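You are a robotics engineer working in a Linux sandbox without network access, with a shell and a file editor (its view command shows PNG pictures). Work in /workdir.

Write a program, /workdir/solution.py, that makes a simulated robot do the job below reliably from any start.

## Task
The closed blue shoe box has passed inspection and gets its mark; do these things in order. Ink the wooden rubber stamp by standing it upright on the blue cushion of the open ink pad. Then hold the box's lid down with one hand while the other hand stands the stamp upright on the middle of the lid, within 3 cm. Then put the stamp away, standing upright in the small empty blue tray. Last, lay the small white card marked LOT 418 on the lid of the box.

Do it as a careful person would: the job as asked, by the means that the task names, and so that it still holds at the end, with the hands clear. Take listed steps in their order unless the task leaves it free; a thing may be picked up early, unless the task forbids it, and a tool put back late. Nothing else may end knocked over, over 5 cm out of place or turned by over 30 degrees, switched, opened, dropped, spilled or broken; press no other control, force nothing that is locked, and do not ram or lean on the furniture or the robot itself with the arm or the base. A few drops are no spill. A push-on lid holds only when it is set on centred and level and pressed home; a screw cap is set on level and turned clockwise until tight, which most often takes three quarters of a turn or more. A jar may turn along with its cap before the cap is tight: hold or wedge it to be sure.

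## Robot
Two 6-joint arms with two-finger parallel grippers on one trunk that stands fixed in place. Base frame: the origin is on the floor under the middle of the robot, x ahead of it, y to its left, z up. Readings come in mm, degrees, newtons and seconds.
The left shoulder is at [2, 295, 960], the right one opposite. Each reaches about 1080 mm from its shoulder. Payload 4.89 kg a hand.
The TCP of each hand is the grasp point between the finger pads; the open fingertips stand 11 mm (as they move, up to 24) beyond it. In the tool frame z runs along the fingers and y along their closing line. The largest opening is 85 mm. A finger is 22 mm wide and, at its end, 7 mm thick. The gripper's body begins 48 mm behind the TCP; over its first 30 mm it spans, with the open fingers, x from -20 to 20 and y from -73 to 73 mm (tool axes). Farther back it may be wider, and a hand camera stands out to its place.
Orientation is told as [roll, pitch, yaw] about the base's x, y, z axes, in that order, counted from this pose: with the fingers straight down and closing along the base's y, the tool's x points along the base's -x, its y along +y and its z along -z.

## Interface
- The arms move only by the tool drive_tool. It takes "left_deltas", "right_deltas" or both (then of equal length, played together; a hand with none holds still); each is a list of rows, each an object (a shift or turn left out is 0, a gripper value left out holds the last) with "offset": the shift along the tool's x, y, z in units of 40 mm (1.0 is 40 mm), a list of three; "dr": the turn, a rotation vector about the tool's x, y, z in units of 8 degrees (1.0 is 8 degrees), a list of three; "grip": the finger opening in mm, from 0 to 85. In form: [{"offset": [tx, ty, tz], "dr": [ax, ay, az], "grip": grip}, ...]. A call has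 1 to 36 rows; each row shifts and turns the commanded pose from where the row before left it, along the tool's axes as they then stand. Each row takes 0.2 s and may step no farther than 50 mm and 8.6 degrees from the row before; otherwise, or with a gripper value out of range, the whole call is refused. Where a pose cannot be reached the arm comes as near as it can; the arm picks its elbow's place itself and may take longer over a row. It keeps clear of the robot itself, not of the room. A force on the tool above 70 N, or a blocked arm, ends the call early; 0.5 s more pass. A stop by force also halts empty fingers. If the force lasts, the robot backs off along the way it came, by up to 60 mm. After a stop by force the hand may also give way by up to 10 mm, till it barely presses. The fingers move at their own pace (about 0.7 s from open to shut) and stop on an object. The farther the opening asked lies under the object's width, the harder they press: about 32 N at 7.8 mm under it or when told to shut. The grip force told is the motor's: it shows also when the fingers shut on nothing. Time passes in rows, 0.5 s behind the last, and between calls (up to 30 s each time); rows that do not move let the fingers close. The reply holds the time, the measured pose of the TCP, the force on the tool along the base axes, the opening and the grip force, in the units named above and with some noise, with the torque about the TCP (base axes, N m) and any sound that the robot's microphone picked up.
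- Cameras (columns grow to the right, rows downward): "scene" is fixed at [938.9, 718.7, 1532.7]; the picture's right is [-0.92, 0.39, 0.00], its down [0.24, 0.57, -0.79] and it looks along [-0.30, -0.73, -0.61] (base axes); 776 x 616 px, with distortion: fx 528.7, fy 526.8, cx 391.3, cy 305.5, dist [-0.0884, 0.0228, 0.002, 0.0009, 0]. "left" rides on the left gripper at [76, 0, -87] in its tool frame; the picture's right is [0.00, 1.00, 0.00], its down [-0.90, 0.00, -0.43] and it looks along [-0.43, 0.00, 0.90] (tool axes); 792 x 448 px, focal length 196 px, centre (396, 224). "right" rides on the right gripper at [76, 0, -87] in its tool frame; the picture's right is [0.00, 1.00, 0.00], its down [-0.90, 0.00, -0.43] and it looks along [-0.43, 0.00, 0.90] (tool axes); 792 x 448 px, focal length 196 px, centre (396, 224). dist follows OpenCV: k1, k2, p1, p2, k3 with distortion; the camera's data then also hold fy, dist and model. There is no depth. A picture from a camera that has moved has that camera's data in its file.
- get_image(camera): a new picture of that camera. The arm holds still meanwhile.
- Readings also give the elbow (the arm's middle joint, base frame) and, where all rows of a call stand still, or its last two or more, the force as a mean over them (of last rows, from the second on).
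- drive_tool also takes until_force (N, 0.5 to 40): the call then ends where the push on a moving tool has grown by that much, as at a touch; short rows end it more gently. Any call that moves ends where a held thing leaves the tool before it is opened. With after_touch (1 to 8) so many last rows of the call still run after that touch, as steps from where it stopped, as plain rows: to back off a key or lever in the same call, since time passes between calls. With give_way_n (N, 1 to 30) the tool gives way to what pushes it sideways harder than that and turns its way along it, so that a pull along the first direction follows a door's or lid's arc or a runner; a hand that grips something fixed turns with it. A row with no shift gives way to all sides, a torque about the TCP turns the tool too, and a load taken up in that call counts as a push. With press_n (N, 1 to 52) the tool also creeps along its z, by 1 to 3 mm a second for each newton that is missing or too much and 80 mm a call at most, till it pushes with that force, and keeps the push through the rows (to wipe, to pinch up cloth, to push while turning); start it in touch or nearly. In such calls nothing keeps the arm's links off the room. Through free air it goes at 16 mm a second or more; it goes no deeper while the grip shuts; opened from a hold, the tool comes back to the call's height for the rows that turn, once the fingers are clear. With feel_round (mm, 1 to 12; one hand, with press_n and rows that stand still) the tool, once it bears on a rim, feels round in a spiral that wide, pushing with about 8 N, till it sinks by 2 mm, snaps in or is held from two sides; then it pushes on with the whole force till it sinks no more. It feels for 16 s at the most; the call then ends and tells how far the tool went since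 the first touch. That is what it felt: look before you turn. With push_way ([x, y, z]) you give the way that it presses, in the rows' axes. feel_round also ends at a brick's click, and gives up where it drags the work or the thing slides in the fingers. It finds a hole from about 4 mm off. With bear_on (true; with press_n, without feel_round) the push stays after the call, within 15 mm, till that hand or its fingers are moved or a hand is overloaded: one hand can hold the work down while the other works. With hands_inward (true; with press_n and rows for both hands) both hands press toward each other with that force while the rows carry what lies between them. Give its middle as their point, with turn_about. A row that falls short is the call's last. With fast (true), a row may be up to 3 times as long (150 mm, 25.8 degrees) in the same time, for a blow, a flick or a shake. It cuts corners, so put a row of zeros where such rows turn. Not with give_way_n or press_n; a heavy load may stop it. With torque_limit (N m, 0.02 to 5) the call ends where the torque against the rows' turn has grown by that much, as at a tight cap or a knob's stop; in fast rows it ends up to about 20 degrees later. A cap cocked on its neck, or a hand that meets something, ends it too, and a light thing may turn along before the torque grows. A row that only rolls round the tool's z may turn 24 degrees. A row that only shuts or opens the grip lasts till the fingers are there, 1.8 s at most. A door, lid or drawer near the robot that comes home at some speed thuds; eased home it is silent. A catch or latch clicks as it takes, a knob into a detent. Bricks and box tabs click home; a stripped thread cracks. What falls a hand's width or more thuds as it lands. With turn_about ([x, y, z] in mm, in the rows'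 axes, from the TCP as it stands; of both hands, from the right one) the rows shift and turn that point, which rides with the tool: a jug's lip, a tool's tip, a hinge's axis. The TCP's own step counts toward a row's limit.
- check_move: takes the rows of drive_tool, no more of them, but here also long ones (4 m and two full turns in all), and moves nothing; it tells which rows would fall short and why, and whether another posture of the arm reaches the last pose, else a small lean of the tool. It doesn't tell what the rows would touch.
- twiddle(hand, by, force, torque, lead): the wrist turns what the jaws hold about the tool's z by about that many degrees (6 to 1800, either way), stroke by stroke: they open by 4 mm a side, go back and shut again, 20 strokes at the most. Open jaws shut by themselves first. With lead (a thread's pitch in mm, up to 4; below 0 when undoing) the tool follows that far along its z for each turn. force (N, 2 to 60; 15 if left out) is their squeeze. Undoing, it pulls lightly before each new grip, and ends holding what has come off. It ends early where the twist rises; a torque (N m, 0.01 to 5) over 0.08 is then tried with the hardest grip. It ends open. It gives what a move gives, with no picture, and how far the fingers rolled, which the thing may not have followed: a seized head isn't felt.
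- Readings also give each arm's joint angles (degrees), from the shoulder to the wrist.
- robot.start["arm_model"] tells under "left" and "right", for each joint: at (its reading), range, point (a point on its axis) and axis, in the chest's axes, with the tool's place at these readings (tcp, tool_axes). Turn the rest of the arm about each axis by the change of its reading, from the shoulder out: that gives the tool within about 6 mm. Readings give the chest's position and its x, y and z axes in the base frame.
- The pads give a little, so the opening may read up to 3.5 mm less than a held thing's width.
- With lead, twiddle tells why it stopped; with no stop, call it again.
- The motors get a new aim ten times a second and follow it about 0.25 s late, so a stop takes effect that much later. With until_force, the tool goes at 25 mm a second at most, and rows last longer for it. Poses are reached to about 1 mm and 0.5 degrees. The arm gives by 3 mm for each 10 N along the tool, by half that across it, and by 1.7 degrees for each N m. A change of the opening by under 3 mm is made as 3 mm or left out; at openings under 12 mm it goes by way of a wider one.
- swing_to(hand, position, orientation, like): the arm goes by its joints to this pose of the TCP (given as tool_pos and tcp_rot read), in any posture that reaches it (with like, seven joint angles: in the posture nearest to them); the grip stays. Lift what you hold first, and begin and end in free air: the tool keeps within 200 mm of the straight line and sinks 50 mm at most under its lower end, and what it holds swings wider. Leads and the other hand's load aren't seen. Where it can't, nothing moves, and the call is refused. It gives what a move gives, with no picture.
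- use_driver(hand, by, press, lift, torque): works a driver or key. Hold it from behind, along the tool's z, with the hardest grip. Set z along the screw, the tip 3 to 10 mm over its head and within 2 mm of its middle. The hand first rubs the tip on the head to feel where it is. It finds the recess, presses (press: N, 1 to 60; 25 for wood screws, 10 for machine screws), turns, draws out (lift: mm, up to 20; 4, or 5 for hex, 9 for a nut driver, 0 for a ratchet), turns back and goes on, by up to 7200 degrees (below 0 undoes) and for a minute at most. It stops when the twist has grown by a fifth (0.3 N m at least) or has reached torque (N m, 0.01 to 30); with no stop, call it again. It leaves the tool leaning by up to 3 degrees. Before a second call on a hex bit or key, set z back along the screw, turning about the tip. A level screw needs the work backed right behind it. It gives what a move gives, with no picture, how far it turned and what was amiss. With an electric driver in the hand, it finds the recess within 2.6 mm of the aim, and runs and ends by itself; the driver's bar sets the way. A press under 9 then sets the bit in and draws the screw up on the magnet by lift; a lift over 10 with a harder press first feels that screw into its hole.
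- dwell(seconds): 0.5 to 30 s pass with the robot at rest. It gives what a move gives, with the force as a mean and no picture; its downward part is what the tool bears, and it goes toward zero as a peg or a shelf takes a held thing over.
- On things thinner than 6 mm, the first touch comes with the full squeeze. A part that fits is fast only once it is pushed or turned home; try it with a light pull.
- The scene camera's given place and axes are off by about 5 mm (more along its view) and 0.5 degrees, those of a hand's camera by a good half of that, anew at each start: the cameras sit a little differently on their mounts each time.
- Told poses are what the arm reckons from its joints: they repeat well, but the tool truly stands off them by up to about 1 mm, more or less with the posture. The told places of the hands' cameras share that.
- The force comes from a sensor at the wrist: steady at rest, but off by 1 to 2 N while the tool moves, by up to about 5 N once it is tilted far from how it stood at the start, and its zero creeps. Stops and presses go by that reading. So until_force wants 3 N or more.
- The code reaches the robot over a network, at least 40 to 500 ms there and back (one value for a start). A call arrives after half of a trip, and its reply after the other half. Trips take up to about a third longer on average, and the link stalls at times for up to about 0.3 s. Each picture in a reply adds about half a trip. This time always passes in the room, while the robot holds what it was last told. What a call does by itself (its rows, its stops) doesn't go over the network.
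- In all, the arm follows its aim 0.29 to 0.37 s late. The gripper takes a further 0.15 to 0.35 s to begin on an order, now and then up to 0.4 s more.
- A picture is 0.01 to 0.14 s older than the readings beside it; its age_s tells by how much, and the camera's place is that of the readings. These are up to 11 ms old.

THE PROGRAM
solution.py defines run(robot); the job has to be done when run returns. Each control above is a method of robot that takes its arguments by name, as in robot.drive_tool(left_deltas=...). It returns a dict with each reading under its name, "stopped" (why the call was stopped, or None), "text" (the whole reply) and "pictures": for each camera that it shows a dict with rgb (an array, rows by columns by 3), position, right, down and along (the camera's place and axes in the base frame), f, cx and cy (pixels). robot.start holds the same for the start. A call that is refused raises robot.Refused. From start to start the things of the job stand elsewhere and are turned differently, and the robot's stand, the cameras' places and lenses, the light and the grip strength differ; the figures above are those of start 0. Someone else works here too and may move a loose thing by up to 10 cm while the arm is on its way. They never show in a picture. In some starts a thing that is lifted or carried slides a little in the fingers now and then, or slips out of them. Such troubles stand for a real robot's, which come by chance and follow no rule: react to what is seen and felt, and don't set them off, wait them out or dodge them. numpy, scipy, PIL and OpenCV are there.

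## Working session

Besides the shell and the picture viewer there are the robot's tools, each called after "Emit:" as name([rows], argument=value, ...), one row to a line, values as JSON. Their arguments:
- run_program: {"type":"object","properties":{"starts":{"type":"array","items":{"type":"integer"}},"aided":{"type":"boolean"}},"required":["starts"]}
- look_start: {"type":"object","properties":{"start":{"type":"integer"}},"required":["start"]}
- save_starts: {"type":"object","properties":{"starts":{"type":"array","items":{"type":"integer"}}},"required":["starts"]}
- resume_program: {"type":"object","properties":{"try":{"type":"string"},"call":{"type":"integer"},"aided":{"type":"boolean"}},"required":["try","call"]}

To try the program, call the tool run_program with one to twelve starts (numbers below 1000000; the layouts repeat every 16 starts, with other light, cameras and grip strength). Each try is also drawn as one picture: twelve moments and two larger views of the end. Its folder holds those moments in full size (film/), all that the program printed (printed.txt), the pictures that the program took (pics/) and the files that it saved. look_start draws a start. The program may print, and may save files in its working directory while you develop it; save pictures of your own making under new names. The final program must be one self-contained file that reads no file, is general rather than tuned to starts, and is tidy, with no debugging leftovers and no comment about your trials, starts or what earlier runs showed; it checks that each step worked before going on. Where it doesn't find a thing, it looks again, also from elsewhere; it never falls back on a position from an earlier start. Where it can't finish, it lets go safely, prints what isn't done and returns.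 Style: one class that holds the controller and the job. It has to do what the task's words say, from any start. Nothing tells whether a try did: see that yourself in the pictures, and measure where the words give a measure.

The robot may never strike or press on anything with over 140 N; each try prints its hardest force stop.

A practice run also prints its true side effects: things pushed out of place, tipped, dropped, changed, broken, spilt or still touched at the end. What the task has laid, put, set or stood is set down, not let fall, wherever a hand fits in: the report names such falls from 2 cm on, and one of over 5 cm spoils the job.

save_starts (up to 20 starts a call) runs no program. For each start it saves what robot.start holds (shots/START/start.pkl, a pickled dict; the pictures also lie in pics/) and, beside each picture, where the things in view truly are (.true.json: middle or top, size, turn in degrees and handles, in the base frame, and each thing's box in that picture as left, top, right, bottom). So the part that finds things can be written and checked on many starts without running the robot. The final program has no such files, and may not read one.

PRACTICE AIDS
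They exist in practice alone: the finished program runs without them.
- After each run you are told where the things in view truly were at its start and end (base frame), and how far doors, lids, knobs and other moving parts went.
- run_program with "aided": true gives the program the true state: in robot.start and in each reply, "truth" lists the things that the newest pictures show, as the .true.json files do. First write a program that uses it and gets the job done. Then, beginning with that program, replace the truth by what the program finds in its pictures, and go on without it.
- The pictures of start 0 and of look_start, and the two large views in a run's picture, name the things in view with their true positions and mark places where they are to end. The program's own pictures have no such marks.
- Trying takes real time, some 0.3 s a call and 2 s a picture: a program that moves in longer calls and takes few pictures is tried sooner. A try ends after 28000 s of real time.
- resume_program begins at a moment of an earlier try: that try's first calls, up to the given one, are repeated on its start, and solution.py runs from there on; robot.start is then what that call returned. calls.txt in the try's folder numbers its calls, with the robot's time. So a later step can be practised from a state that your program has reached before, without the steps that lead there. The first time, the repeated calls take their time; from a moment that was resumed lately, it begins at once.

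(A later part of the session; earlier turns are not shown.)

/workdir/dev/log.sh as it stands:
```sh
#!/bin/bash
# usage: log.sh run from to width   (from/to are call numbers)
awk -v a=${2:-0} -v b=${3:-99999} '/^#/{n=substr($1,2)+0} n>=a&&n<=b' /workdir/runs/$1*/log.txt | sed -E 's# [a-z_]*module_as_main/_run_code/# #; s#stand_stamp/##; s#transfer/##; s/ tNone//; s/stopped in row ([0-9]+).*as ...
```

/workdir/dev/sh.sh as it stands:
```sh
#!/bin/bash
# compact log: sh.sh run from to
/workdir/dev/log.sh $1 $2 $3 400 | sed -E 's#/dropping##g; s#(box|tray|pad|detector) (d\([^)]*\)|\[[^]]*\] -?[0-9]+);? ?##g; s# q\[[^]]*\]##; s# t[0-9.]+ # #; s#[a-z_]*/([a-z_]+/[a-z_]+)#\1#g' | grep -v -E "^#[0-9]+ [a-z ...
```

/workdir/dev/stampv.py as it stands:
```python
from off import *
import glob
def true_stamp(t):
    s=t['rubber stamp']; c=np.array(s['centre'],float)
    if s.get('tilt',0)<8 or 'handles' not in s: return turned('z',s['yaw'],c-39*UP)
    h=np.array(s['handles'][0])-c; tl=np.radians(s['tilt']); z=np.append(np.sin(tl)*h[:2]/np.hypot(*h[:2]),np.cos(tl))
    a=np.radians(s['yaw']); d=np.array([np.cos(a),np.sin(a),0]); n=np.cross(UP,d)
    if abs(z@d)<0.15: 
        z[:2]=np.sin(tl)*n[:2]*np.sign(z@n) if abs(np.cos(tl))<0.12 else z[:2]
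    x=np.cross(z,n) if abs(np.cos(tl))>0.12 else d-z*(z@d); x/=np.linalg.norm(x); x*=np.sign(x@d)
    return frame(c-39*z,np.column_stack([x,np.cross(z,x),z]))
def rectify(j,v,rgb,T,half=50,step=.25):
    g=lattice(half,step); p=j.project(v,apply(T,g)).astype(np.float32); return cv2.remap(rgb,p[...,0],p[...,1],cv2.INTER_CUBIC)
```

Emit:
run_program(starts=[58,59,60,61,62,63,64,65], aided=true)

```text
start 58: the program ran to its end; ended at 1094 s after 469 calls; force stops 0; side effects: none; picture: runs/016_start58/film.png
truly, at the start (base frame, mm): rubber stamp middle [753.0, 262.0, 899.0], turned 0.0 degrees; ink pad top [970.0, 127.0, 874.0], turned 65.0 degrees; box lid middle [875.0, -250.0, 972.0], turned -101.0 degrees; sachet tray top [1024.0, 409.0, 863.0], turned -68.0 degrees; inspection card middle [787.0, 33.0, 860.0], turned 100.0 degrees
truly, at the end (base frame, mm): rubber stamp middle [1024.0, 411.0, 903.0], turned -61.0 degrees; ink pad top [970.0, 127.0, 874.0], turned 65.0 degrees; box lid middle [875.0, -251.0, 972.0], turned -101.0 degrees; sachet tray top [1022.0, 411.0, 863.0], turned -70.0 degrees; inspection card middle [761.0, 35.0, 860.0], turned 79.0 degrees; sachet tray middle [1022.0, 411.0, 875.0], turned 20.0 degrees; test card middle [1170.0, 570.0, 862.0], turned -80.0 degrees; ink pad middle [937.0, 142.0, 868.0], turned 65.0 degrees
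truly, parts that move: spray bottle trigger turns from 0 (shut) to 20 (open) degrees: -0 at the start, -0 to -0 on the way, -0 at the end; detector switch turns from 0 (shut) to 90 (open) degrees: 0 at the start, 0 to 0 on the way, 0 at the end; second packing bench drawer slides from 0 (shut) to 495 (open) mm: 0 at the start, 0 to 0 on the way, 0 at the end
tray: TEST DROP left at [854.0, 317.0, 907.0]
pad: TEST DROP left at [990.0, 335.0, 913.0]
pad: stopped in row 28 (left hand): the held thing left the tool; the commanded pose is now the measured one
box: TEST DROP left at [921.0, -51.0, 956.0]
box: the stamp is not where it was seen
box: the stamp is not where it was seen
box: stopped in row 17 (left hand): the held thing left the tool; the commanded pose is now the measured one
tray: TEST DROP left at [947.0, 59.0, 907.0]
pad: TEST DROP left at [991.0, 241.0, 906.0]
tray: TEST DROP left at [977.0, 186.0, 908.0]
tray: stopped in row 14 (left hand): the held thing left the tool; the commanded pose is now the measured one
all recovered
truth: ['ink pad 252mm tilt0', 'sachet tray 4mm tilt0', 'ink pad 1mm tilt0', 'ink pad 251mm tilt89', 'ink pad 253mm tilt0', 'box lid 5mm tilt0', 'ink pad 253mm tilt0', 'sachet t

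start 59: the program ran to its end; ended at 591 s after 318 calls; force stops 0; side effects: stamp tipped; sachet tray was pushed out of place; picture: runs/016_start59/film.png
truly, at the start (base frame, mm): rubber stamp middle [683.0, 109.0, 899.0], turned 0.0 degrees; ink pad top [864.0, 29.0, 874.0], turned -51.0 degrees; box lid middle [746.0, -195.0, 972.0], turned -168.0 degrees; sachet tray top [888.0, 266.0, 863.0], turned -59.0 degrees; inspection card middle [652.0, 193.0, 860.0], turned -102.0 degrees; shoe box middle [746.0, -195.0, 923.0], turned -168.0 degrees
truly, at the end (base frame, mm): rubber stamp middle [692.0, -2.0, 889.0], turned 88.0 degrees; ink pad top [864.0, 29.0, 874.0], turned -51.0 degrees; box lid middle [746.0, -195.0, 972.0], turned -168.0 degrees; sachet tray top [722.0, 72.0, 863.0], turned -53.0 degrees; inspection card middle [639.0, 193.0, 860.0], turned -113.0 degrees; sachet tray middle [722.0, 72.0, 875.0], turned 37.0 degrees; ink pad middle [892.0, 51.0, 868.0], turned -51.0 degrees; shoe box middle [746.0, -195.0, 923.0], turned -168.0 degrees; sponge middle [1020.0, -170.0, 876.0]
truly, parts that move: spray bottle trigger turns from 0 (shut) to 20 (open) degrees: -0 at the start, -0 to -0 on the way, -0 at the end; top packing bench drawer slides from 0 (shut) to 495 (open) mm: 0 at the start, 0 to 0 on the way, 0 at the end; second packing bench drawer slides from 0 (shut) to 495 (open) mm: 0 at the start, 0 to 0 on the way, 0 at the end
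tray: TEST DROP left at [877.0, 256.0, 908.0]
pad: TEST DROP left at [862.0, 31.0, 908.0]
box: TEST DROP left at [749.0, -184.0, 1014.0]
tray: TEST DROP left at [780.0, -77.0, 1014.0]
tray: the stamp is not where it was seen
pad: TEST DROP left at [859.0, 184.0, 917.0]
tray: TEST DROP left at [898.0, 150.0, 906.0]
tray: the stamp is not where it was seen
tray: the stamp is not where it was seen
tray: the stamp is out of reach
tray: the stamp is not where it was seen
tray: the stamp is not where it was seen
tray: the left hand met no support at the expected height
tray: the stamp is not where it was seen
FAILED 5 tray
truth: ['ink pad 201mm tilt0', 'ink pad 201mm tilt0', 'ink pad 201mm tilt0', 'ink pad 201mm tilt0', 'ink pad 201mm tilt0', 'sachet tray 5mm tilt0', 'ink pad 4mm tilt0', 'box lid

start 60: the program ran to its end; ended at 620 s after 319 calls; force stops 0; side effects: none; picture: runs/016_start60/film.png
truly, at the start (base frame, mm): rubber stamp middle [721.0, 125.0, 899.0], turned 0.0 degrees; ink pad top [856.0, 0.0, 874.0], turned -112.0 degrees; box lid middle [772.0, -341.0, 972.0], turned -160.0 degrees; sachet tray top [655.0, 309.0, 863.0], turned -28.0 degrees; inspection card middle [677.0, -23.0, 860.0], turned 70.0 degrees
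truly, at the end (base frame, mm): rubber stamp middle [653.0, 308.0, 903.0], turned -90.0 degrees; ink pad top [856.0, 0.0, 874.0], turned -111.0 degrees; box lid middle [776.0, -335.0, 972.0], turned -162.0 degrees; sachet tray top [655.0, 309.0, 863.0], turned -29.0 degrees; inspection card middle [677.0, -23.0, 860.0], turned 70.0 degrees; sachet tray middle [655.0, 309.0, 875.0], turned 61.0 degrees; ink pad middle [890.0, -13.0, 868.0], turned -111.0 degrees; shoe box middle [776.0, -335.0, 923.0], turned -162.0 degrees; detector switch middle [657.0, 751.0, 920.0], turned to 0.0 degrees (shut 0.0, open 90.0)
truly, parts that move: spray bottle trigger turns from 0 (shut) to 20 (open) degrees: -0 at the start, -0 to -0 on the way, -0 at the end; top packing bench drawer slides from 0 (shut) to 495 (open) mm: 0 at the start, 0 to 0 on the way, 0 at the end; detector switch turns from 0 (shut) to 90 (open) degrees: 0 at the start, 0 to 0 on the way, 0 at the end; left bench cupboard door turns from 0 (shut) to 108 (open) degrees: 0 at the start, 0 to 0 on the way, 0 at the end
tray: TEST DROP left at [665.0, 283.0, 908.0]
pad: TEST DROP left at [783.0, 2.0, 927.0]
box: TEST DROP right at [819.0, -161.0, 1014.0]
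tray: TEST DROP right at [777.0, -335.0, 1014.0]
pad: TEST DROP left at [696.0, 239.0, 912.0]
tray: TEST DROP left at [704.0, 229.0, 905.0]
all recovered
truth: ['ink pad 187mm tilt89', 'ink pad 189mm tilt0', 'ink pad 189mm tilt0', 'ink pad 189mm tilt0', 'ink pad 189mm tilt0', 'ink pad 189mm tilt0', 'sachet tray 3mm tilt0', 'ink

start 61: the program ran to its end; ended at 581 s after 312 calls; force stops 0; side effects: none; picture: runs/016_start61/film.png
truly, at the start (base frame, mm): rubber stamp middle [866.0, 168.0, 899.0], turned 0.0 degrees; ink pad top [925.0, 77.0, 874.0], turned -97.0 degrees; box lid middle [790.0, -232.0, 972.0], turned -118.0 degrees; sachet tray top [894.0, 316.0, 863.0], turned 114.0 degrees; inspection card middle [677.0, 103.0, 860.0], turned 88.0 degrees; shoe box middle [790.0, -232.0, 923.0], turned -118.0 degrees
truly, at the end (base frame, mm): rubber stamp middle [904.0, 316.0, 903.0], turned -91.0 degrees; ink pad top [925.0, 74.0, 874.0], turned -96.0 degrees; box lid middle [790.0, -232.0, 972.0], turned -118.0 degrees; sachet tray top [902.0, 315.0, 863.0], turned 114.0 degrees; inspection card middle [677.0, 103.0, 860.0], turned 88.0 degrees; sachet tray middle [902.0, 315.0, 875.0], turned -156.0 degrees; ink pad middle [961.0, 71.0, 868.0], turned -96.0 degrees; test card middle [1170.0, 520.0, 862.0], turned -80.0 degrees; shoe box middle [790.0, -232.0, 923.0], turned -118.0 degrees
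truly, parts that move: spray bottle trigger turns from 0 (shut) to 20 (open) degrees: -0 at the start, -0 to -0 on the way, -0 at the end; top packing bench drawer slides from 0 (shut) to 495 (open) mm: 0 at the start, 0 to 0 on the way, 0 at the end; detector switch turns from 0 (shut) to 90 (open) degrees: 0 at the start, 0 to 0 on the way, 0 at the end
tray: TEST DROP left at [870.0, 173.0, 907.0]
pad: TEST DROP left at [890.0, 286.0, 910.0]
box: TEST DROP left at [826.0, -153.0, 1014.0]
tray: TEST DROP left at [899.0, 300.0, 907.0]
pad: TEST DROP left at [887.0, 205.0, 919.0]
tray: TEST DROP left at [931.0, 95.0, 900.0]
all recovered
truth: ['sachet tray 2mm tilt0', 'ink pad 121mm tilt0', 'ink pad 3mm tilt0', 'box lid 5mm tilt0', 'ink pad 131mm tilt89', 'ink pad 126mm tilt0', 'sachet tray 4mm tilt0', 'ink pa

start 62: the program ran to its end; ended at 596 s after 316 calls; force stops 0; side effects: none; picture: runs/016_start62/film.png
truly, at the start (base frame, mm): rubber stamp middle [782.0, 62.0, 899.0], turned 0.0 degrees; ink pad top [929.0, 52.0, 874.0], turned -113.0 degrees; box lid middle [758.0, -236.0, 972.0], turned 47.0 degrees; sachet tray top [976.0, 341.0, 863.0], turned -69.0 degrees; inspection card middle [675.0, 144.0, 860.0], turned 116.0 degrees; shoe box middle [758.0, -236.0, 923.0], turned 47.0 degrees
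truly, at the end (base frame, mm): rubber stamp middle [977.0, 343.0, 903.0], turned 36.0 degrees; ink pad top [932.0, 48.0, 874.0], turned -119.0 degrees; box lid middle [758.0, -236.0, 972.0], turned 47.0 degrees; sachet tray top [975.0, 339.0, 863.0], turned -69.0 degrees; inspection card middle [675.0, 144.0, 860.0], turned 116.0 degrees; sachet tray middle [975.0, 339.0, 875.0], turned 21.0 degrees; test card middle [1170.0, 520.0, 862.0], turned -80.0 degrees; ink pad middle [963.0, 31.0, 868.0], turned -119.0 degrees; shoe box middle [758.0, -236.0, 923.0], turned 47.0 degrees
truly, parts that move: spray bottle trigger turns from 0 (shut) to 20 (open) degrees: -0 at the start, -0 to -0 on the way, -0 at the end; top packing bench drawer slides from 0 (shut) to 495 (open) mm: 0 at the start, 0 to 0 on the way, 0 at the end; left bench cupboard door turns from 0 (shut) to 108 (open) degrees: 0 at the start, 0 to 0 on the way, 0 at the end
tray: TEST DROP left at [973.0, 336.0, 907.0]
pad: TEST DROP left at [895.0, 153.0, 924.0]
box: TEST DROP left at [787.0, -189.0, 1014.0]
tray: TEST DROP left at [808.0, -100.0, 1014.0]
pad: TEST DROP left at [970.0, 327.0, 908.0]
tray: TEST DROP left at [930.0, 49.0, 908.0]
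tray: the fingers met something on their way to the knob
tray: the fingers met something on their way to the knob
tray: the stamp is not where it was seen
all recovered
truth: ['sachet tray 2mm tilt0', 'ink pad 225mm tilt89', 'ink pad 222mm tilt0', 'ink pad 2mm tilt0', 'box lid 1mm tilt0', 'sachet tray 1mm tilt0', 'ink pad 3mm tilt0', 'ink pad

start 63: the program ran to its end; ended at 838 s after 348 calls; force stops 0; side effects: none; picture: runs/016_start63/film.png
truly, at the start (base frame, mm): rubber stamp middle [753.0, 117.0, 899.0], turned 0.0 degrees; ink pad top [922.0, 85.0, 874.0], turned 24.0 degrees; box lid middle [779.0, -200.0, 972.0], turned -88.0 degrees; sachet tray top [791.0, 346.0, 863.0], turned -79.0 degrees; inspection card middle [720.0, 50.0, 860.0], turned 0.0 degrees
truly, at the end (base frame, mm): rubber stamp middle [791.0, 347.0, 903.0], turned 48.0 degrees; ink pad top [922.0, 85.0, 874.0], turned 24.0 degrees; box lid middle [779.0, -202.0, 972.0], turned -88.0 degrees; sachet tray top [791.0, 346.0, 863.0], turned -79.0 degrees; inspection card middle [644.0, 80.0, 860.0], turned -27.0 degrees; sachet tray middle [791.0, 346.0, 875.0], turned 11.0 degrees; ink pad middle [907.0, 118.0, 868.0], turned 24.0 degrees; shoe box middle [779.0, -202.0, 923.0], turned -88.0 degrees
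truly, parts that move: spray bottle trigger turns from 0 (shut) to 20 (open) degrees: -0 at the start, -0 to -0 on the way, -0 at the end; left bench cupboard door turns from 0 (shut) to 108 (open) degrees: 0 at the start, 0 to 0 on the way, 0 at the end
tray: TEST DROP left at [771.0, 205.0, 906.0]
pad: TEST DROP left at [855.0, 81.0, 925.0]
pad: the stamp is not where it was seen
box: TEST DROP left at [839.0, -87.0, 1014.0]
tray: TEST DROP left at [789.0, 111.0, 907.0]
pad: TEST DROP left at [860.0, 136.0, 927.0]
tray: TEST DROP left at [880.0, 235.0, 911.0]
all recovered
truth: ['sachet tray 2mm tilt0', 'sachet tray 153mm tilt108', 'sachet tray 148mm tilt0', 'ink pad 0mm tilt0', 'box lid 2mm tilt0', 'sachet tray 2mm tilt0', 'sachet tray 152mm ti

start 64: the program ran to its end; ended at 341 s after 135 calls; force stops 0; side effects: stamp tipped; sachet tray was pushed out of place; stamp was dropped, not set down; picture: runs/016_start64/film.png
truly, at the start (base frame, mm): rubber stamp middle [894.0, 282.0, 899.0], turned 0.0 degrees; ink pad top [962.0, 57.0, 874.0], turned 36.0 degrees; box lid middle [755.0, -243.0, 972.0], turned 98.0 degrees; sachet tray top [709.0, 269.0, 863.0], turned -161.0 degrees; inspection card middle [702.0, -4.0, 860.0], turned -93.0 degrees; shoe box middle [755.0, -243.0, 923.0], turned 98.0 degrees
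truly, at the end (base frame, mm): rubber stamp middle [829.0, 192.0, 880.0], turned -76.0 degrees; ink pad top [962.0, 57.0, 874.0], turned 36.0 degrees; box lid middle [755.0, -243.0, 972.0], turned 98.0 degrees; sachet tray top [845.0, 240.0, 863.0], turned 137.0 degrees; inspection card middle [702.0, -4.0, 860.0], turned -93.0 degrees; sachet tray middle [845.0, 240.0, 875.0], turned -133.0 degrees; ink pad middle [941.0, 86.0, 868.0], turned 36.0 degrees; shoe box middle [755.0, -243.0, 923.0], turned 98.0 degrees
truly, parts that move: spray bottle trigger turns from 0 (shut) to 20 (open) degrees: -0 at the start, -0 to -0 on the way, -0 at the end
tray: TEST DROP left at [885.0, 282.0, 907.0]
pad: TEST DROP left at [742.0, 244.0, 910.0]
pad: the stamp is not where it was seen
pad: the fingers met something on their way to the knob
pad: the fingers met something on their way to the knob
pad: the stamp is out of reach
pad: the stamp is out of reach
pad: the stamp is out of reach
pad: the stamp is out of reach
FAILED 1 pad
truth: ['sachet tray 2mm tilt0', 'sachet tray 31mm tilt89']

start 65: the program ran to its end; ended at 653 s after 303 calls; force stops 0; side effects: none; picture: runs/016_start65/film.png
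truly, at the start (base frame, mm): rubber stamp middle [814.0, 200.0, 899.0], turned 0.0 degrees; ink pad top [945.0, 52.0, 874.0], turned -41.0 degrees; box lid middle [777.0, -208.0, 972.0], turned 172.0 degrees; sachet tray top [953.0, 357.0, 863.0], turned 135.0 degrees; inspection card middle [676.0, 143.0, 860.0], turned -20.0 degrees
truly, at the end (base frame, mm): rubber stamp middle [948.0, 356.0, 903.0], turned 158.0 degrees; ink pad top [946.0, 51.0, 874.0], turned -41.0 degrees; box lid middle [777.0, -208.0, 972.0], turned 172.0 degrees; sachet tray top [947.0, 352.0, 863.0], turned 137.0 degrees; inspection card middle [676.0, 143.0, 860.0], turned -20.0 degrees; sachet tray middle [947.0, 352.0, 875.0], turned -133.0 degrees; ink pad middle [969.0, 78.0, 868.0], turned -41.0 degrees; test card middle [1170.0, 570.0, 862.0], turned -80.0 degrees; shoe box middle [777.0, -208.0, 923.0], turned 172.0 degrees
truly, parts that move: spray bottle trigger turns from 0 (shut) to 20 (open) degrees: -0 at the start, -0 to -0 on the way, -0 at the end; top packing bench drawer slides from 0 (shut) to 495 (open) mm: 0 at the start, 0 to 0 on the way, 0 at the end; second packing bench drawer slides from 0 (shut) to 495 (open) mm: 0 at the start, 0 to 0 on the way, 0 at the end
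tray: TEST DROP left at [935.0, 340.0, 907.0]
pad: TEST DROP left at [945.0, 344.0, 908.0]
box: TEST DROP left at [895.0, -29.0, 899.0]
tray: TEST DROP left at [893.0, 166.0, 908.0]
pad: TEST DROP left at [942.0, 303.0, 912.0]
tray: TEST DROP left at [950.0, 64.0, 899.0]
all recovered
truth: ['sachet tray 4mm tilt0', 'box lid 214mm tilt0', 'ink pad 1mm tilt0', 'box lid 4mm tilt0', 'box lid 216mm tilt0', 'sachet tray 5mm tilt0', 'box lid 216mm tilt0', 'box lid
```

```bash
cd /workdir/dev; cat moves.py pv.py; ./py moves.py 016_start64; ./sh.sh 016_start64 28 135 | cut -c1-170
```

```text
import pickle,glob,sys,numpy as np
for run in sys.argv[1:]:
    last={}
    for f in sorted(glob.glob(f'../runs/{run}/c*.pkl')):
        t=pickle.load(open(f,'rb'))['truth']
        for n in('box lid','ink pad','sachet tray'):
            if n in t:
                p=np.array([*t[n].get('top',t[n].get('centre'))[:2],t[n]['yaw']])
                if n in last and np.abs(p-last[n]).max()>3: s=t['rubber stamp']; print(run,f.split('/')[-1][:4],n,(p-last[n]).tolist(),'stamp',s['centre'],s.get('tilt'))
                last[n]=p
"""pv.py RUN:call ... -> crops around the true stamp"""
from stampv import *
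ims=[]
for a in sys.argv[1:]:
    run,n=a.split(':'); f=min(glob.glob(f'../runs/{run}/c*_[lr]*.pkl'),key=lambda f:abs(int(f.split('/c')[-1][:3])-int(n)-.1))
    j,t,cam,rgb=job_pkl(f); v=j.snap(cam); c=np.array(t['rubber stamp']['centre'],float)
    px=j.project(v,c); rad=196*130/(c@v.matrix[2,:3]+v.matrix[2,3]); z=160/rad
    im=cv2.warpAffine(rgb,np.array([[z,0,160-z*px[0]],[0,z,160-z*px[1]]]),(320,320),flags=cv2.INTER_CUBIC)
    cv2.putText(im,f"{run[-2:]}:{f.split('/c')[-1][:3]} tilt{t['rubber stamp'].get('tilt')}",(2,14),0,.5,(255,255,0)); ims.append(im)
ims+=[ims[0]*0]*(-len(ims)%4)
save(np.vstack([np.hstack(ims[i:i+4]) for i in range(0,len(ims),4)]))
016_start64 c093 sachet tray [135.0, -30.0, 298.0] stamp [875.0, 231.0, 880.0] 89
#28 pick_stamp/glide  l 5r p[885.3,279.2,946] F[-0.4,-0.3,-0.1] o31.2 
#29 carry_stamp/lower_stamp/travel  l 15r p[707.3,269.3,968.8] F[0,-0.2,-0.1] o31.2 
     look 0.1s 
      held: off [4,1,0] tilt 0 yaw -2
#31 carry_stamp/lower_stamp/travel  l 1r p[705.2,269.1,969.4] F[-0.4,-0.3,-0.3] o31.2 
#32 lower_stamp/touch_down/glide  l 4r p[704.2,269.7,945.1] F[0,-0.1,0.1] o31.2 
#33 lower_stamp/touch_down/feel  l 20r p[705.4,269.5,926.1] F[-0.5,0.2,1.4] o31.2 TOUCH10
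     look 0.1s 
      held: off [3,1,0] tilt 0 yaw -2
#35 carry_stamp/let_go/set_fingers  l 2r p[705.4,269.5,926.1] F[-0.6,-0.3,0.8] o62.8 
#36 carry_stamp/let_go/glide  l 8r p[694.1,265.6,995.7] F[-0.4,-0.4,0] o62.8 
     look 0.2s stamp d(-4,-0,2deg) true[709,271,903]
     plan_transfer 1.5s ('left','pad',[-90,150,180])
#38 pick_stamp/travel  l 36r p[698.5,295.3,979.3] F[-0.4,-0.6,-0.2] o62.8 
#39 pick_stamp/travel  l 13r p[705.3,305.9,985.8] F[0.1,-0.6,-0.4] o62.8 
     look 0.1s stamp d(2,2,-0deg) true[709,271,903]
#41 pick_stamp/glide  l 3r p[711.5,293,959.7] F[0.1,-0.3,-0.2] o62.8 
#42 pick_stamp/glide  l 6r p[710.8,272.9,925] F[-0.1,-0.3,-0.1] o62.8 
     look 0.2s stamp d(3,2,-0deg) true[709,271,903]
#44 pick_stamp/set_fingers  l 2r p[710.7,272.9,925.1] F[0.3,0.1,0.2] o31.2 
#45 pick_stamp/glide  l 7r p[711.1,272.7,968.9] F[-0.5,-0.1,-1.2] o31.2 
#46 carry_stamp/lower_stamp/travel  l 4r p[742.9,243.6,972] F[-0.9,-0.3,-0.8] o31.2 
#47 lower_stamp/travel/set_fingers  l 2r p[742.8,243.6,972.1] F[-0.9,0,-0.2] o49.6 
#48 carry_stamp/lower_stamp/travel  
#49 lower_stamp/travel  l 2r p[741.1,256.7,994.1] F[0,-1,-0.8] o49.6 
#50 lower_stamp/travel/set_fingers  l 2r p[741.1,256.7,994.1] F[0,-1.5,-0.6] o0.0 
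>>> pad: TEST DROP left at [742,244,910]
     look 0.3s 
     look 0.1s 
#53 survey/viewpoints  l 11r p[700,175.6,1156.6] F[-0.6,-1,0.3] o0.0 
     look 0.6s stamp d(-3,-1,2deg) true[748,268,880] tilt89 up0.0
#55 survey/viewpoints  r 14r p[724.1,-5.3,1156.9] F[0.2,2.2,0.7] o85.2 
     look 0.2s stamp d(3,1,1deg) true[748,268,880] tilt89 up0.0
#57 survey/look_closer/viewpoints  l 8r p[658.5,285.5,1004.1] F[-1,-1.2,0.8] o0.0 
     look 0.6s stamp d(-3,-0,1deg) true[748,268,880] tilt89 up0.0
     see_card 0.7s True m.90/- card d(-2,4,0deg) true[702,-4,860] edge 629.4 over -33.4
#60 spot_card/find_card/viewpoints  l 8r p[570.5,129.2,1008.2] F[0,-1.4,0.8] o0.0 
     see_card 1.1s True m.92/-/.92/.92 card d(-2,3,0deg) true[702,-4,860] edge 629.4 over -33.9
     plan_transfer 3.7s None
     plan_nudge 0.2s ('left',[-165,170,180],[-21,-36,0])
#62 nudge_stamp/park/travel  r 14r p[499.8,-300.4,1209.5] F[1.9,1.8,0.7] o85.2 
#63 nudge_stamp/travel  l 24r p[738.6,319.7,965.5] F[-0.3,0.3,-0.3] o0.0 
     look 0.2s stamp d(4,-4,1deg) true[748,268,880] tilt89 up0.0
#65 nudge_stamp/feel  l 24r p[737.7,319.7,895.9] F[-0.2,0.4,0.6] o0.0 
#66 nudge_stamp/feel  l 15r p[717.4,283,895.5] F[-0.1,0.9,-0.3] o0.0 
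#67 nudge_stamp/glide  l 2r p[721,289.6,895.5] F[0,0.1,0.2] o0.0 
#68 nudge_stamp/glide  l 9r p[720.7,289.6,965.4] F[-0.2,0.6,-0.3] o0.0 
#69 look_closer/viewpoints  l 5r p[773.2,255.9,1035.8] F[-0.9,0.4,-0.3] o0.0 
     look 0.6s stamp d(5,-5,-0deg) true[749,258,880] tilt89 up0.0
     plan_transfer 1.9s None
     plan_nudge 1.3s ('left',[-120,170,180],[-21,36,0])
#71 nudge_stamp/travel  l 13r p[735.1,197,965.8] F[-0.6,0.7,-0.2] o0.0 
     look 0.2s 
#73 nudge_stamp/feel  l 24r p[734.8,196,895.5] F[-0.5,-0.1,0.2] o0.0 
#74 nudge_stamp/feel  l 15r p[713.7,232.4,895.5] F[-0.3,-0.6,-0.2] o0.0 
#75 nudge_stamp/glide  l 2r p[717.2,225.2,895.8] F[-0.6,0.3,-0.1] o0.0 
#76 nudge_stamp/glide  l 9r p[717.7,225.1,965.9] F[-0.3,0.2,-0.3] o0.0 
#77 look_closer/viewpoints  l 13r p[775.1,246,1035] F[-1.1,-0.3,0.5] o0.0 
     look 0.7s stamp d(5,-3,0deg) true[745,279,880] tilt89 up0.0
     plan_transfer 2.5s ('left','counter',[-70,145,180])
#79 pick_stamp/travel/set_fingers  l 2r p[775.1,246.1,1035] F[-1,-0.2,0.3] o46.4 
#80 pick_stamp/travel  l 23r p[735.9,345.1,949.4] F[-0.2,-1,0.4] o46.4 
     look 0.1s stamp d(1,1,-0deg) true[745,279,880] tilt89 up0.0
#82 pick_stamp/glide  l 3r p[738.2,333,924] F[-0.2,-1.2,0.4] o46.4 
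#83 pick_stamp/feel  l 14r p[746.1,311.9,890.9] F[-0.2,-0.5,0.8] o46.4 
     look 0.1s stamp d(2,2,-0deg) true[745,279,880] tilt89 up0.0
#85 pick_stamp/set_fingers  l 2r p[746.2,312,891.1] F[-0.5,-0.5,0.4] o33.2 
#86 pick_stamp/glide  l 7r p[746.1,311.8,934.7] F[-0.4,-0.9,-1.6] o33.2 
#87 carry_stamp/lower_stamp/travel  l 26r p[868.3,233.8,957.8] F[2.1,-1.2,7.9] o33.2 
#88 carry_stamp/lower_stamp/travel  l 1r p[867.3,233.6,954.1] F[2.5,-1.5,7.7] o33.2 
#89 lower_stamp/touch_down/glide  l 2r p[868.3,233.7,950.3] F[2.4,-1.6,8.2] o33.6 
#90 lower_stamp/touch_down/feel  l 20r p[867.8,233.8,946.1] F[-0.4,-1.1,4.3] o33.2 TOUCH6
#91 carry_stamp/let_go/set_fingers  l 2r p[868.1,234.7,946.1] F[0.1,-1.3,2.8] o61.6 
#92 carry_stamp/let_go/glide  l 8r p[815,205.7,981.2] F[0.5,-1.1,2.4] o61.6 
     look 0.6s stamp d(14,10,1deg) true[875,231,880] tilt89 up0.0
     plan_transfer 1.5s ('left','counter',[50,170,180])
#94 pick_stamp/travel/set_fingers  l 2r p[815,205.7,981.1] F[0.9,-1.2,2.6] o45.6 
#95 pick_stamp/travel  l 36r p[903,239.2,953.7] F[-0.5,-0.5,0.4] o45.6 
#96 pick_stamp/travel  l 4r p[901.1,241.9,957] F[-0.6,0.4,0.9] o45.6 
     look 0.2s stamp d(-7,-4,-0deg) true[875,231,880] tilt89 up0.0
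>>> pad: the stamp is not where it was seen
     plan_transfer 1.8s ('left','counter',[50,170,180])
#98 pick_stamp/travel  l 2r p[879.6,226.2,956.5] F[-0.4,-0.2,0.7] o45.6 
     look 0.1s stamp d(-7,-4,0deg) true[875,231,880] tilt89 up0.0
#100 pick_stamp/glide  l 3r p[881.4,229.2,930] F[-0.8,-0.3,1] o45.6 
#101 pick_stamp/feel  l 15r p[884.5,231.6,912.4] F[-1.2,-0.4,2] o45.6 TOUCH9
#102 pick_stamp/let_go/set_fingers  l 2r p[884.5,231.6,912.5] F[-0.9,-0.1,1.9] o45.6 
#103 pick_stamp/let_go/glide  l 8r p[876.3,222.6,981.5] F[-0.5,0.4,0.4] o45.6 
>>> pad: the fingers met something on their way to the knob
     plan_transfer 1.0s None
     plan_nudge 0.3s ('left',[75,170,180],[-39,-14,0])
#104 nudge_stamp/travel/set_fingers  l 2r p[876.3,222.7,981.5] F[-0.5,0.2,0.3] o0.0 
#105 nudge_stamp/travel  l 6r p[915,256,965.6] F[-0.8,-0.3,0.9] o0.0 
     look 0.1s stamp d(-4,-7,1deg) true[875,231,880] tilt89 up0.0
#107 nudge_stamp/feel  l 24r p[915.2,256.2,895.8] F[-0.7,-0.2,1.1] o0.0 
#108 nudge_stamp/feel  l 15r p[875.8,242,895.8] F[0,-0.3,0.4] o0.0 
#109 nudge_stamp/glide  l 2r p[883.3,244.4,895.6] F[-1,-0.2,1] o0.0 
#110 nudge_stamp/glide  l 9r p[883.1,244.7,965.7] F[-0.1,0.2,0.1] o0.0 
#111 look_closer/viewpoints  l 13r p[843.5,214.8,1031.9] F[-0.3,0.2,0.1] o0.0 
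     look 0.5s stamp d(-7,-1,0deg) true[854,210,880] tilt89 up0.0
     plan_transfer 1.2s None
     plan_nudge 0.3s ('left',[30,170,180],[-39,-14,0])
#113 nudge_stamp/travel  l 5r p[897.7,235.7,966] F[-0.3,-0.7,0.9] o0.0 
     look 0.2s 
#115 nudge_stamp/feel  l 24r p[898.3,236.1,895.6] F[-0.7,0.1,1.1] o0.0 
#116 nudge_stamp/feel  l 15r p[859.3,222,895.7] F[0,0.1,0.7] o0.0 
#117 nudge_stamp/glide  l 2r p[866.7,224.6,894.9] F[-0.9,0.1,0.6] o0.0 
#118 nudge_stamp/glide  l 9r p[866.8,224.4,965.4] F[-0.7,0.2,0.8] o0.0 
#119 look_closer/viewpoints  l 5r p[819.3,200.9,1035.4] F[-0.4,0.2,0.2] o0.0 
     look 0.5s stamp d(-6,-1,1deg) true[828,193,880] tilt89 up0.0
     plan_transfer 1.7s ('left','counter',[-10,170,-0])
#121 pick_stamp/travel/set_fingers  l 2r p[819.3,201,1035.4] F[-0.2,0.2,0.1] o46.0 
#122 pick_stamp/travel  l 30r p[830.4,200.1,959.2] F[-0.8,0,1] o46.0 
     look 0.2s stamp d(6,-5,0deg) true[828,193,880] tilt89 up0.0
#124 pick_stamp/glide  l 4r p[846.5,195.9,929.9] F[-0.6,0.1,0.5] o46.0 
#125 pick_stamp/feel  l 15r p[850.5,194.6,909] F[-0.5,-0.2,1.9] o46.0 TOUCH10
#126 pick_stamp/let_go/set_fingers  l 2r p[850.3,194.6,909.1] F[-1,-0.2,1.3] o46.0 
#127 pick_stamp/let_go/glide  l 8r p[838.9,197.4,977.7] F[-0.4,0.1,0] o46.0 
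>>> pad: the fingers met something on their way to the knob
     plan_transfer 1.4s None
#128 look_closer/viewpoints  l 4r p[845.9,186,1035.4] F[-0.5,0.6,0.2] o46.0 
     look 0.9s stamp d(3,-3,0deg) true[829,192,880] tilt89 up0.0
>>> pad: the stamp is out of reach
     plan_transfer 1.6s None
#130 look_closer/viewpoints  l 1r p[845.6,187.7,1035.4] F[-0.1,0.1,0] o46.0 
     look 0.9s stamp d(3,-3,1deg) true[829,192,880] tilt89 up0.0
>>> pad: the stamp is out of reach
     plan_transfer 1.6s None
#132 look_closer/viewpoints  l 1r p[845.1,186.7,1035.3] F[0.2,0.2,0] o46.0 
     look 0.9s stamp d(3,-3,1deg) true[829,192,880] tilt89 up0.0
>>> pad: the stamp is out of reach
     plan_transfer 1.6s None
#134 look_closer/viewpoints  l 1r p[845.7,187.6,1035.1] F[0.1,0.1,0.1] o46.0 
     look 0.8s stamp d(3,-3,0deg) true[829,192,880] tilt89 up0.0
>>> pad: the stamp is out of reach
>>> FAILED 1 pad
>>> truth: ['sachet tray 2mm tilt0','sachet tray 31mm tilt89']
```

```bash
cd /workdir/dev; ./py moves.py 016_start59 016_start58 016_start60 016_start61 016_start62 016_start65; grep -h "pick_stamp/set_fingers" ../runs/016*/log.txt | sed -E 's/.* o([0-9.]+) .*/\1/' | sort -n | uniq -c | tr '\n' ' '; echo;  grep -h "pick_stamp/set_fingers" ../runs/01[0-5]*/log.txt | sed -E 's/.* o([0-9.]+) .*/\1/' | sort -n | uniq -c | tr '\n' ' '; echo; grep -n "TEST DROP" ../runs/016_start59/log.txt | tail -1; awk '/TEST DROP/{n++} n>=6' ../runs/016_start59/log.txt | head -3 | cut -c1-80
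```

```text
016_start59 c288 sachet tray [-4.0, 2.0, 0.0] stamp [876.0, 221.0, 889.0] 116
016_start59 c315 sachet tray [-161.0, -200.0, 7.0] stamp [692.0, -2.0, 889.0] 116
016_start60 c111 box lid [4.0, 6.0, -2.0] stamp [711.0, 117.0, 899.0] 0
016_start61 c071 sachet tray [8.0, 0.0, 0.0] stamp [808.0, 45.0, 899.0] 0
016_start62 c057 ink pad [5.0, -3.0, -5.0] stamp [937.0, 156.0, 876.0] 89
016_start65 c244 sachet tray [-5.0, -4.0, 1.0] stamp [722.0, 1.0, 899.0] 0
      3 30.0       3 30.1      20 30.4       8 30.5      12 30.7      17 30.8      17 30.9      11 31.2      24 31.3       1 31.6       2 32.0       1 32.1       1 33.2 
      1 0.0       4 29.9      11 30.0       8 30.3      23 30.4       3 30.5      27 30.7      60 30.8      18 30.9       7 31.1      31 31.2      17 31.3       1 31.5       1 31.6       2 31.7       2 31.9       1 32.0       1 32.5       2 32.8 
356:>>> tray: TEST DROP left at [898.0, 150.0, 906.0]
>>> tray: TEST DROP left at [898.0, 150.0, 906.0]
#252 tNone job/survey left 
     look 0.2s pad d(-4,3,0deg)
```

```bash
cd /workdir/dev; ./sh.sh 016_start59 252 320 | cut -c1-150; for r in ../runs/016*; do echo $r $(grep -h "pick_stamp/set_fingers" $r/log.txt | sed -E 's/.* o([0-9.]+) .*/\1/' | tr '\n' ' '); done; ./py pv.py 016_start59:255 016_start59:260 016_start59:288 016_start59:300 016_start59:315 016_start64:77 016_start64:84 016_start64:93
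```

```text
     look 0.2s 
     look 0.1s 
#254 survey/viewpoints  l 10r p[693.8,148,1178] F[0.8,-0.4,-0.2] o0.0 
     look 0.6s stamp d(-30,-2,-45deg) true[902,231,890] tilt116 up-0.3
#256 survey/viewpoints  r 13r p[671.2,-6.5,1157.1] F[-1.6,-1,-0.5] o0.0 
     look 0.6s stamp d(-15,-2,-23deg) true[902,231,890] tilt116 up-0.3
#258 survey/look_closer/viewpoints  l 8r p[789.4,246.3,1013.7] F[1.1,-0.1,0] o0.0 
     look 0.5s stamp d(-3,-0,38deg) true[902,231,890] tilt116 up-0.3
     plan_transfer 1.4s ('left','counter',[-50,145,180])
#260 park/travel  r 13r p[498.8,-299.9,1209.1] F[-0.7,-0.2,-0.4] o0.0 
#261 pick_stamp/travel/set_fingers  l 2r p[789.3,246.4,1014] F[1.1,-0.1,-0.4] o45.6 
#262 pick_stamp/travel  l 8r p[856,286.2,947.8] F[0.8,-0.8,-0.2] o45.6 
     look 0.6s stamp d(2,-4,46deg) true[902,231,890] tilt116 up-0.3
>>> tray: the stamp is not where it was seen
     plan_transfer 1.1s None
     plan_nudge 0.1s ('left',[-60,160,180],[-32,-27,0])
#264 nudge_stamp/travel/set_fingers  l 2r p[855.9,286.1,947.7] F[0.5,-0.8,-0.3] o0.0 
#265 nudge_stamp/travel  l 7r p[951.2,218.8,966] F[0.5,-0.3,-0.6] o0.0 
     look 0.2s 
#267 nudge_stamp/feel  l 24r p[951.2,219,914] F[0.9,-0.2,0.6] o0.0 TOUCH19
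#268 nudge_stamp/feel  l 15r p[946.6,214.7,915.5] F[0.8,-0.1,2.2] o0.0 TOUCH6
#269 nudge_stamp/glide  l 2r p[952.6,220.1,914] F[0.6,0,-0.6] o0.0 
#270 nudge_stamp/glide  l 9r p[952.5,220.3,984.1] F[0.4,-0.1,-0.8] o0.0 
#271 look_closer/viewpoints  l 10r p[805.8,257.4,1013.5] F[1.1,-0.3,-0.1] o0.0 
     look 0.6s stamp d(-3,0,40deg) true[897,228,889] tilt116 up-0.3
     plan_transfer 1.3s ('left','counter',[-30,140,180])
#273 pick_stamp/travel/set_fingers  l 2r p[806,257.4,1013.4] F[1.3,-0.3,-0.3] o45.6 
#274 pick_stamp/travel  l 5r p[833.1,273.4,944.6] F[1.2,-0.7,-0.1] o45.6 
     look 0.5s stamp d(12,-7,54deg) true[897,228,889] tilt116 up-0.3
>>> tray: the stamp is not where it was seen
     plan_transfer 0.9s None
#276 look_closer/viewpoints  l 5r p[810.1,251.5,1014] F[1.4,-0.2,-0.1] o45.6 
     look 0.5s stamp d(-3,0,42deg) true[897,228,889] tilt116 up-0.3
>>> tray: the stamp is out of reach
     plan_transfer 1.4s ('left','counter',[-70,145,180])
#278 pick_stamp/travel  l 12r p[865.1,291.4,947.7] F[0.9,-1.3,-0.1] o45.6 
     look 0.6s stamp d(1,-3,45deg) true[897,228,889] tilt116 up-0.3
>>> tray: the stamp is not where it was seen
     plan_transfer 1.0s None
     plan_nudge 0.1s ('left',[-30,170,180],[-32,-27,0])
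#280 nudge_stamp/travel/set_fingers  l 2r p[865.1,291.5,947.9] F[0.9,-1,-0.2] o0.0 
#281 nudge_stamp/travel  l 12r p[949.3,215.6,965.6] F[0.5,0.1,-0.2] o0.0 
     look 0.2s 
#283 nudge_stamp/feel  l 24r p[949.3,215.1,895.5] F[0.4,0.1,0.6] o0.0 
#284 nudge_stamp/feel  l 15r p[917.3,188.4,895.8] F[0.9,0.7,-0.1] o0.0 
#285 nudge_stamp/glide  l 2r p[923.5,193.8,895.8] F[0.5,0.5,0.1] o0.0 
#286 nudge_stamp/glide  l 9r p[923.5,193.9,965.5] F[0.7,0.1,-0.4] o0.0 
#287 look_closer/viewpoints  l 5r p[847.2,243.5,1039.9] F[1.4,0.1,-0.4] o0.0 
     look 0.5s stamp d(-4,-1,23deg) true[876,221,889] tilt116 up-0.3
     plan_transfer 1.9s ('left','counter',[-60,145,180])
#289 pick_stamp/travel/set_fingers  l 2r p[847.1,243.1,1039.7] F[0.8,0.1,-0.3] o46.0 
#290 pick_stamp/travel  l 11r p[837.1,281.8,947.9] F[1,-0.5,-0.5] o46.0 
     look 0.1s stamp d(-2,-1,24deg) true[876,221,889] tilt116 up-0.3
#292 pick_stamp/glide  l 3r p[846.5,267,924.5] F[0.8,-0.5,-0.1] o46.0 
#293 pick_stamp/feel  l 15r p[858.1,246.5,890.9] F[1.1,0.2,0] o46.0 
     look 0.5s stamp d(-1,-3,-67deg) true[876,221,889] tilt116 up0.0
#295 pick_stamp/let_go/set_fingers  l 2r p[858.1,246.7,891.2] F[0.9,-0.2,-0.3] o46.0 
#296 pick_stamp/let_go/glide  l 8r p[838,281.7,948.5] F[1.2,-0.6,-0.7] o46.0 
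>>> tray: the stamp is not where it was seen
     plan_transfer 1.5s ('left','counter',[-40,160,180])
#297 pick_stamp/travel  l 6r p[840.9,256.9,956.9] F[0.7,0,-0.4] o46.0 
     look 0.5s stamp d(-3,1,26deg) true[876,221,889] tilt116 up-0.3
#299 pick_stamp/glide  l 3r p[847.1,251.7,929] F[1.1,-0.1,-0.2] o46.0 
#300 pick_stamp/feel  l 14r p[857.6,242.3,891.6] F[1.3,-0.5,0] o46.0 
     look 0.5s stamp d(-4,3,26deg) true[876,221,889] tilt116 up-0.3
#302 pick_stamp/set_fingers  l 2r p[857.8,242.4,892.1] F[0.7,-0.4,0.3] o30.9 
#303 pick_stamp/glide  l 5r p[857.5,242.7,915.4] F[0.8,0.6,-0.9] o30.9 
#304 carry_stamp/lower_stamp/travel  l 18r p[695,19.5,914.6] F[1.5,2.1,3.1] o30.9 
#305 carry_stamp/lower_stamp/travel  l 1r p[694.7,18.1,914.4] F[1.4,3,5.6] o30.9 
#306 lower_stamp/touch_down/glide  l 2r p[695.8,18.3,908.2] F[1.5,0.4,4.7] o30.9 
#307 lower_stamp/touch_down/feel  l 19r p[695.4,18.3,908.2] F[1.4,0.8,1.7] o30.9 TOUCH3
#308 lower_stamp/touch_down/glide  l 4r p[696,18.5,928.7] F[1.3,0.6,-0.8] o30.9 
>>> tray: the left hand met no support at the expected height
#309 carry_stamp/lower_stamp/travel  l 2r p[695.5,19.4,913.3] F[0.6,-0.2,-0.5] o30.9 
#310 carry_stamp/lower_stamp/travel  l 1r p[695.1,17.8,913.3] F[0.8,-0.2,-0.7] o30.9 
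#311 lower_stamp/touch_down/glide  l 2r p[695.7,19.3,908.8] F[1.1,-0.1,-0.3] o30.9 
#312 lower_stamp/touch_down/feel  l 20r p[695.7,19.3,896.6] F[1.3,-0.4,-0.5] o30.9 TOUCH8
#313 free_up/carry_stamplet_go/set_fingers  l 2r p[695.7,19.3,896.9] F[1.2,0.1,0.1] o61.9 
#314 carry_stamp/let_go/glide  l 8r p[678.1,34.9,963.4] F[1,-0.3,-0.9] o61.9 
     look 0.5s stamp d(-2,1,44deg) true[692,-2,889] tilt116 up-0.3
     plan_transfer 4.9s ('left','counter',[-50,145,180])
#316 pick_stamp/travel/set_fingers  l 2r p[678.2,34.9,963.1] F[1.1,-0.1,-0.8] o46.0 
#317 pick_stamp/travel  l 5r p[644.1,52.6,945.4] F[1.6,-0.3,-1.1] o46.0 
     look 0.5s stamp d(4,-1,44deg) true[692,-2,889] tilt116 up-0.3
>>> tray: the stamp is not where it was seen
>>> FAILED 5 tray
>>> truth: ['ink pad 201mm tilt0','ink pad 201mm tilt0','ink pad 201mm tilt0','ink pad 201mm tilt0','ink pad 201mm tilt0','sachet tray 5mm tilt0','ink
../runs/016_start58 30.4 31.3 30.4 30.7 30.4 31.3 30.7 31.3 31.3 31.6 30.7 30.7 31.3 30.4 30.4 30.1 30.7 30.7 31.3 30.4 30.4
../runs/016_start59 30.9 30.4 30.9 31.3 31.3 30.9 30.9 31.3 30.9 31.3 30.9 31.3 30.9 30.9
../runs/016_start60 30.9 31.3 30.9 30.9 30.9 30.4 31.3 30.4 31.3 30.9 30.4 30.9 30.9 30.4 30.9 31.3 30.4 30.9
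../runs/016_start61 30.8 31.2 31.2 30.4 30.8 30.0 31.2 30.8 30.8 31.2 30.8 30.8 32.0 30.4 30.8 30.4 31.2
../runs/016_start62 31.2 30.7 30.7 30.7 30.4 30.4 30.1 30.7 30.1 30.7 30.7 30.4 31.2 30.4 32.0 31.2
../runs/016_start63 30.8 30.8 31.3 30.5 30.5 31.3 30.5 31.3 30.5 31.3 30.8 30.5 31.3 31.3 30.8
../runs/016_start64 31.2 31.2 31.2 33.2
../runs/016_start65 30.8 31.3 30.8 32.1 30.8 30.0 30.0 30.8 30.5 31.3 30.8 30.5 30.5 31.3 30.8
```

View /tmp/m.png

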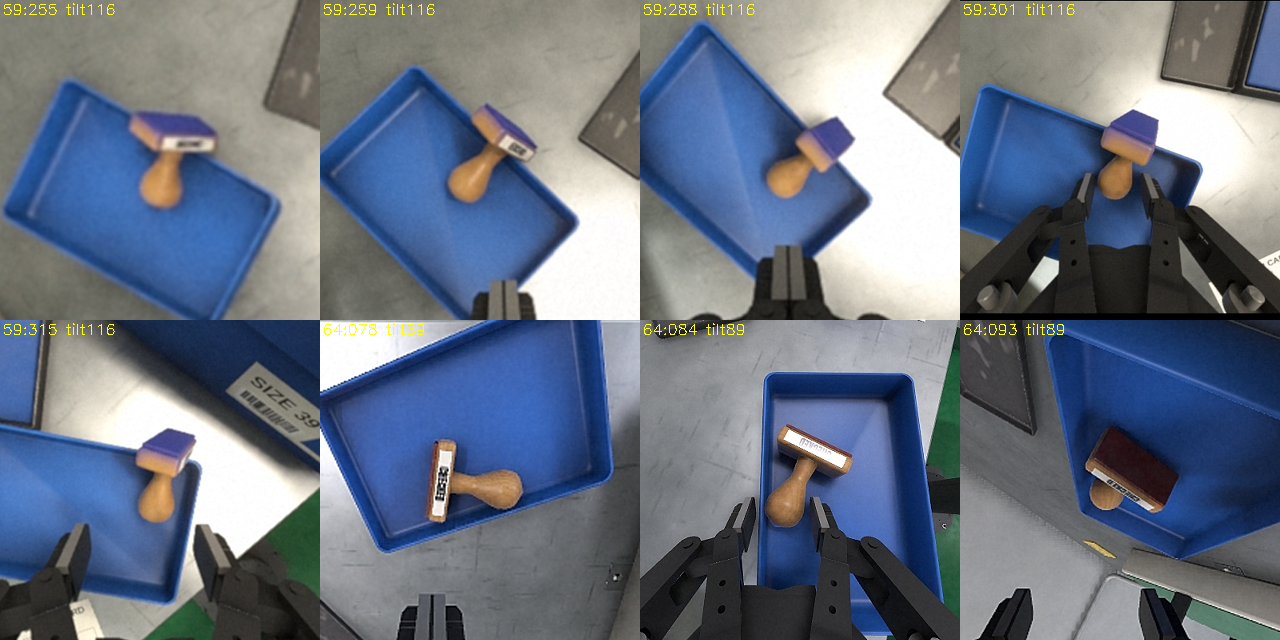

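```bash
cd /workdir/dev; grep -l -E "pick_stamp/set_fingers.* o3(2\.[0-9]|1\.[5-9]) " ../runs/0*/log.txt; grep -h -B4 -E "pick_stamp/set_fingers.* o32\.[0-9] " ../runs/0*/log.txt | grep -E "look|set_fingers" | sed -E 's#(box|tray|pad|detector) (d\([^)]*\)|\[[^]]*\] -?[0-9]+);? ?##g' | cut -c1-170
```

```text
../runs/011_start33/log.txt
../runs/015_start49/log.txt
../runs/015_start51/log.txt
../runs/015_start55/log.txt
../runs/015_start56/log.txt
../runs/015_start57/log.txt
../runs/016_start58/log.txt
../runs/016_start61/log.txt
../runs/016_start62/log.txt
../runs/016_start65/log.txt
     look 0.1s stamp d(-1,3,1deg) true[822.0, 259.0, 876.0] tilt89 up0.0
#36 t76.6 pick_stamp/set_fingers  l 2r p[840.3, 282.2, 888.7] F[0.5, 0.0, 1.1] o32.8 q[-5, 49, 56, 97, 72, 64] 
     look 0.2s stamp d(1,-0,-0deg) true[762.0, 275.0, 876.0] tilt89 up0.0
#35 t72.9 job/pick_stamp/set_fingers  l 2r p[745.6, 251.0, 889.2] F[-0.2, -0.6, 0.4] o32.5 q[8, 32, 97, 150, 105, -145] 
     look 0.1s stamp d(-1,2,-2deg) true[928.0, 161.0, 876.0] tilt89 up0.0
#193 t439.1 job/pick_stamp/set_fingers  l 2r p[943.9, 162.0, 896.0] F[-0.2, -0.2, 0.5] o32.8 q[5, 58, 46, 120, 78, 147] 
     look 0.1s stamp d(0,-3,-0deg) true[702.0, 41.0, 876.0] tilt89 up0.0
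#337 t832.7 job/pick_stamp/set_fingers  l 2r p[675.2, 33.3, 889.1] F[0.3, -0.4, -0.3] o32.0 q[27, 36, 86, 133, 107, -124] 
     look 0.2s stamp d(3,-2,-1deg) true[870.0, 160.0, 876.0] tilt89 up0.0
#236 t442.0 job/pick_stamp/set_fingers  l 2r p[893.0, 159.0, 889.1] F[-0.4, -1.0, 1.5] o32.0 q[8, 54, 51, 114, 86, 158] 
     look 0.2s stamp d(-1,-3,0deg) true[783.0, 21.0, 876.0] tilt89 up0.0
#285 t537.6 job/pick_stamp/set_fingers  l 2r p[756.2, 0.7, 887.9] F[1.5, -0.4, 2.4] o32.0 q[28, 45, 84, 162, 114, -149] 
     look 0.2s stamp d(3,-1,1deg) true[939.0, 368.0, 880.0] tilt89 up0.0
#77 t163.7 job/pick_stamp/set_fingers  l 2r p[944.9, 391.7, 892.2] F[0.5, 0.3, 0.2] o32.1 q[-11, 59, 39, 100, 75, 99] 
```

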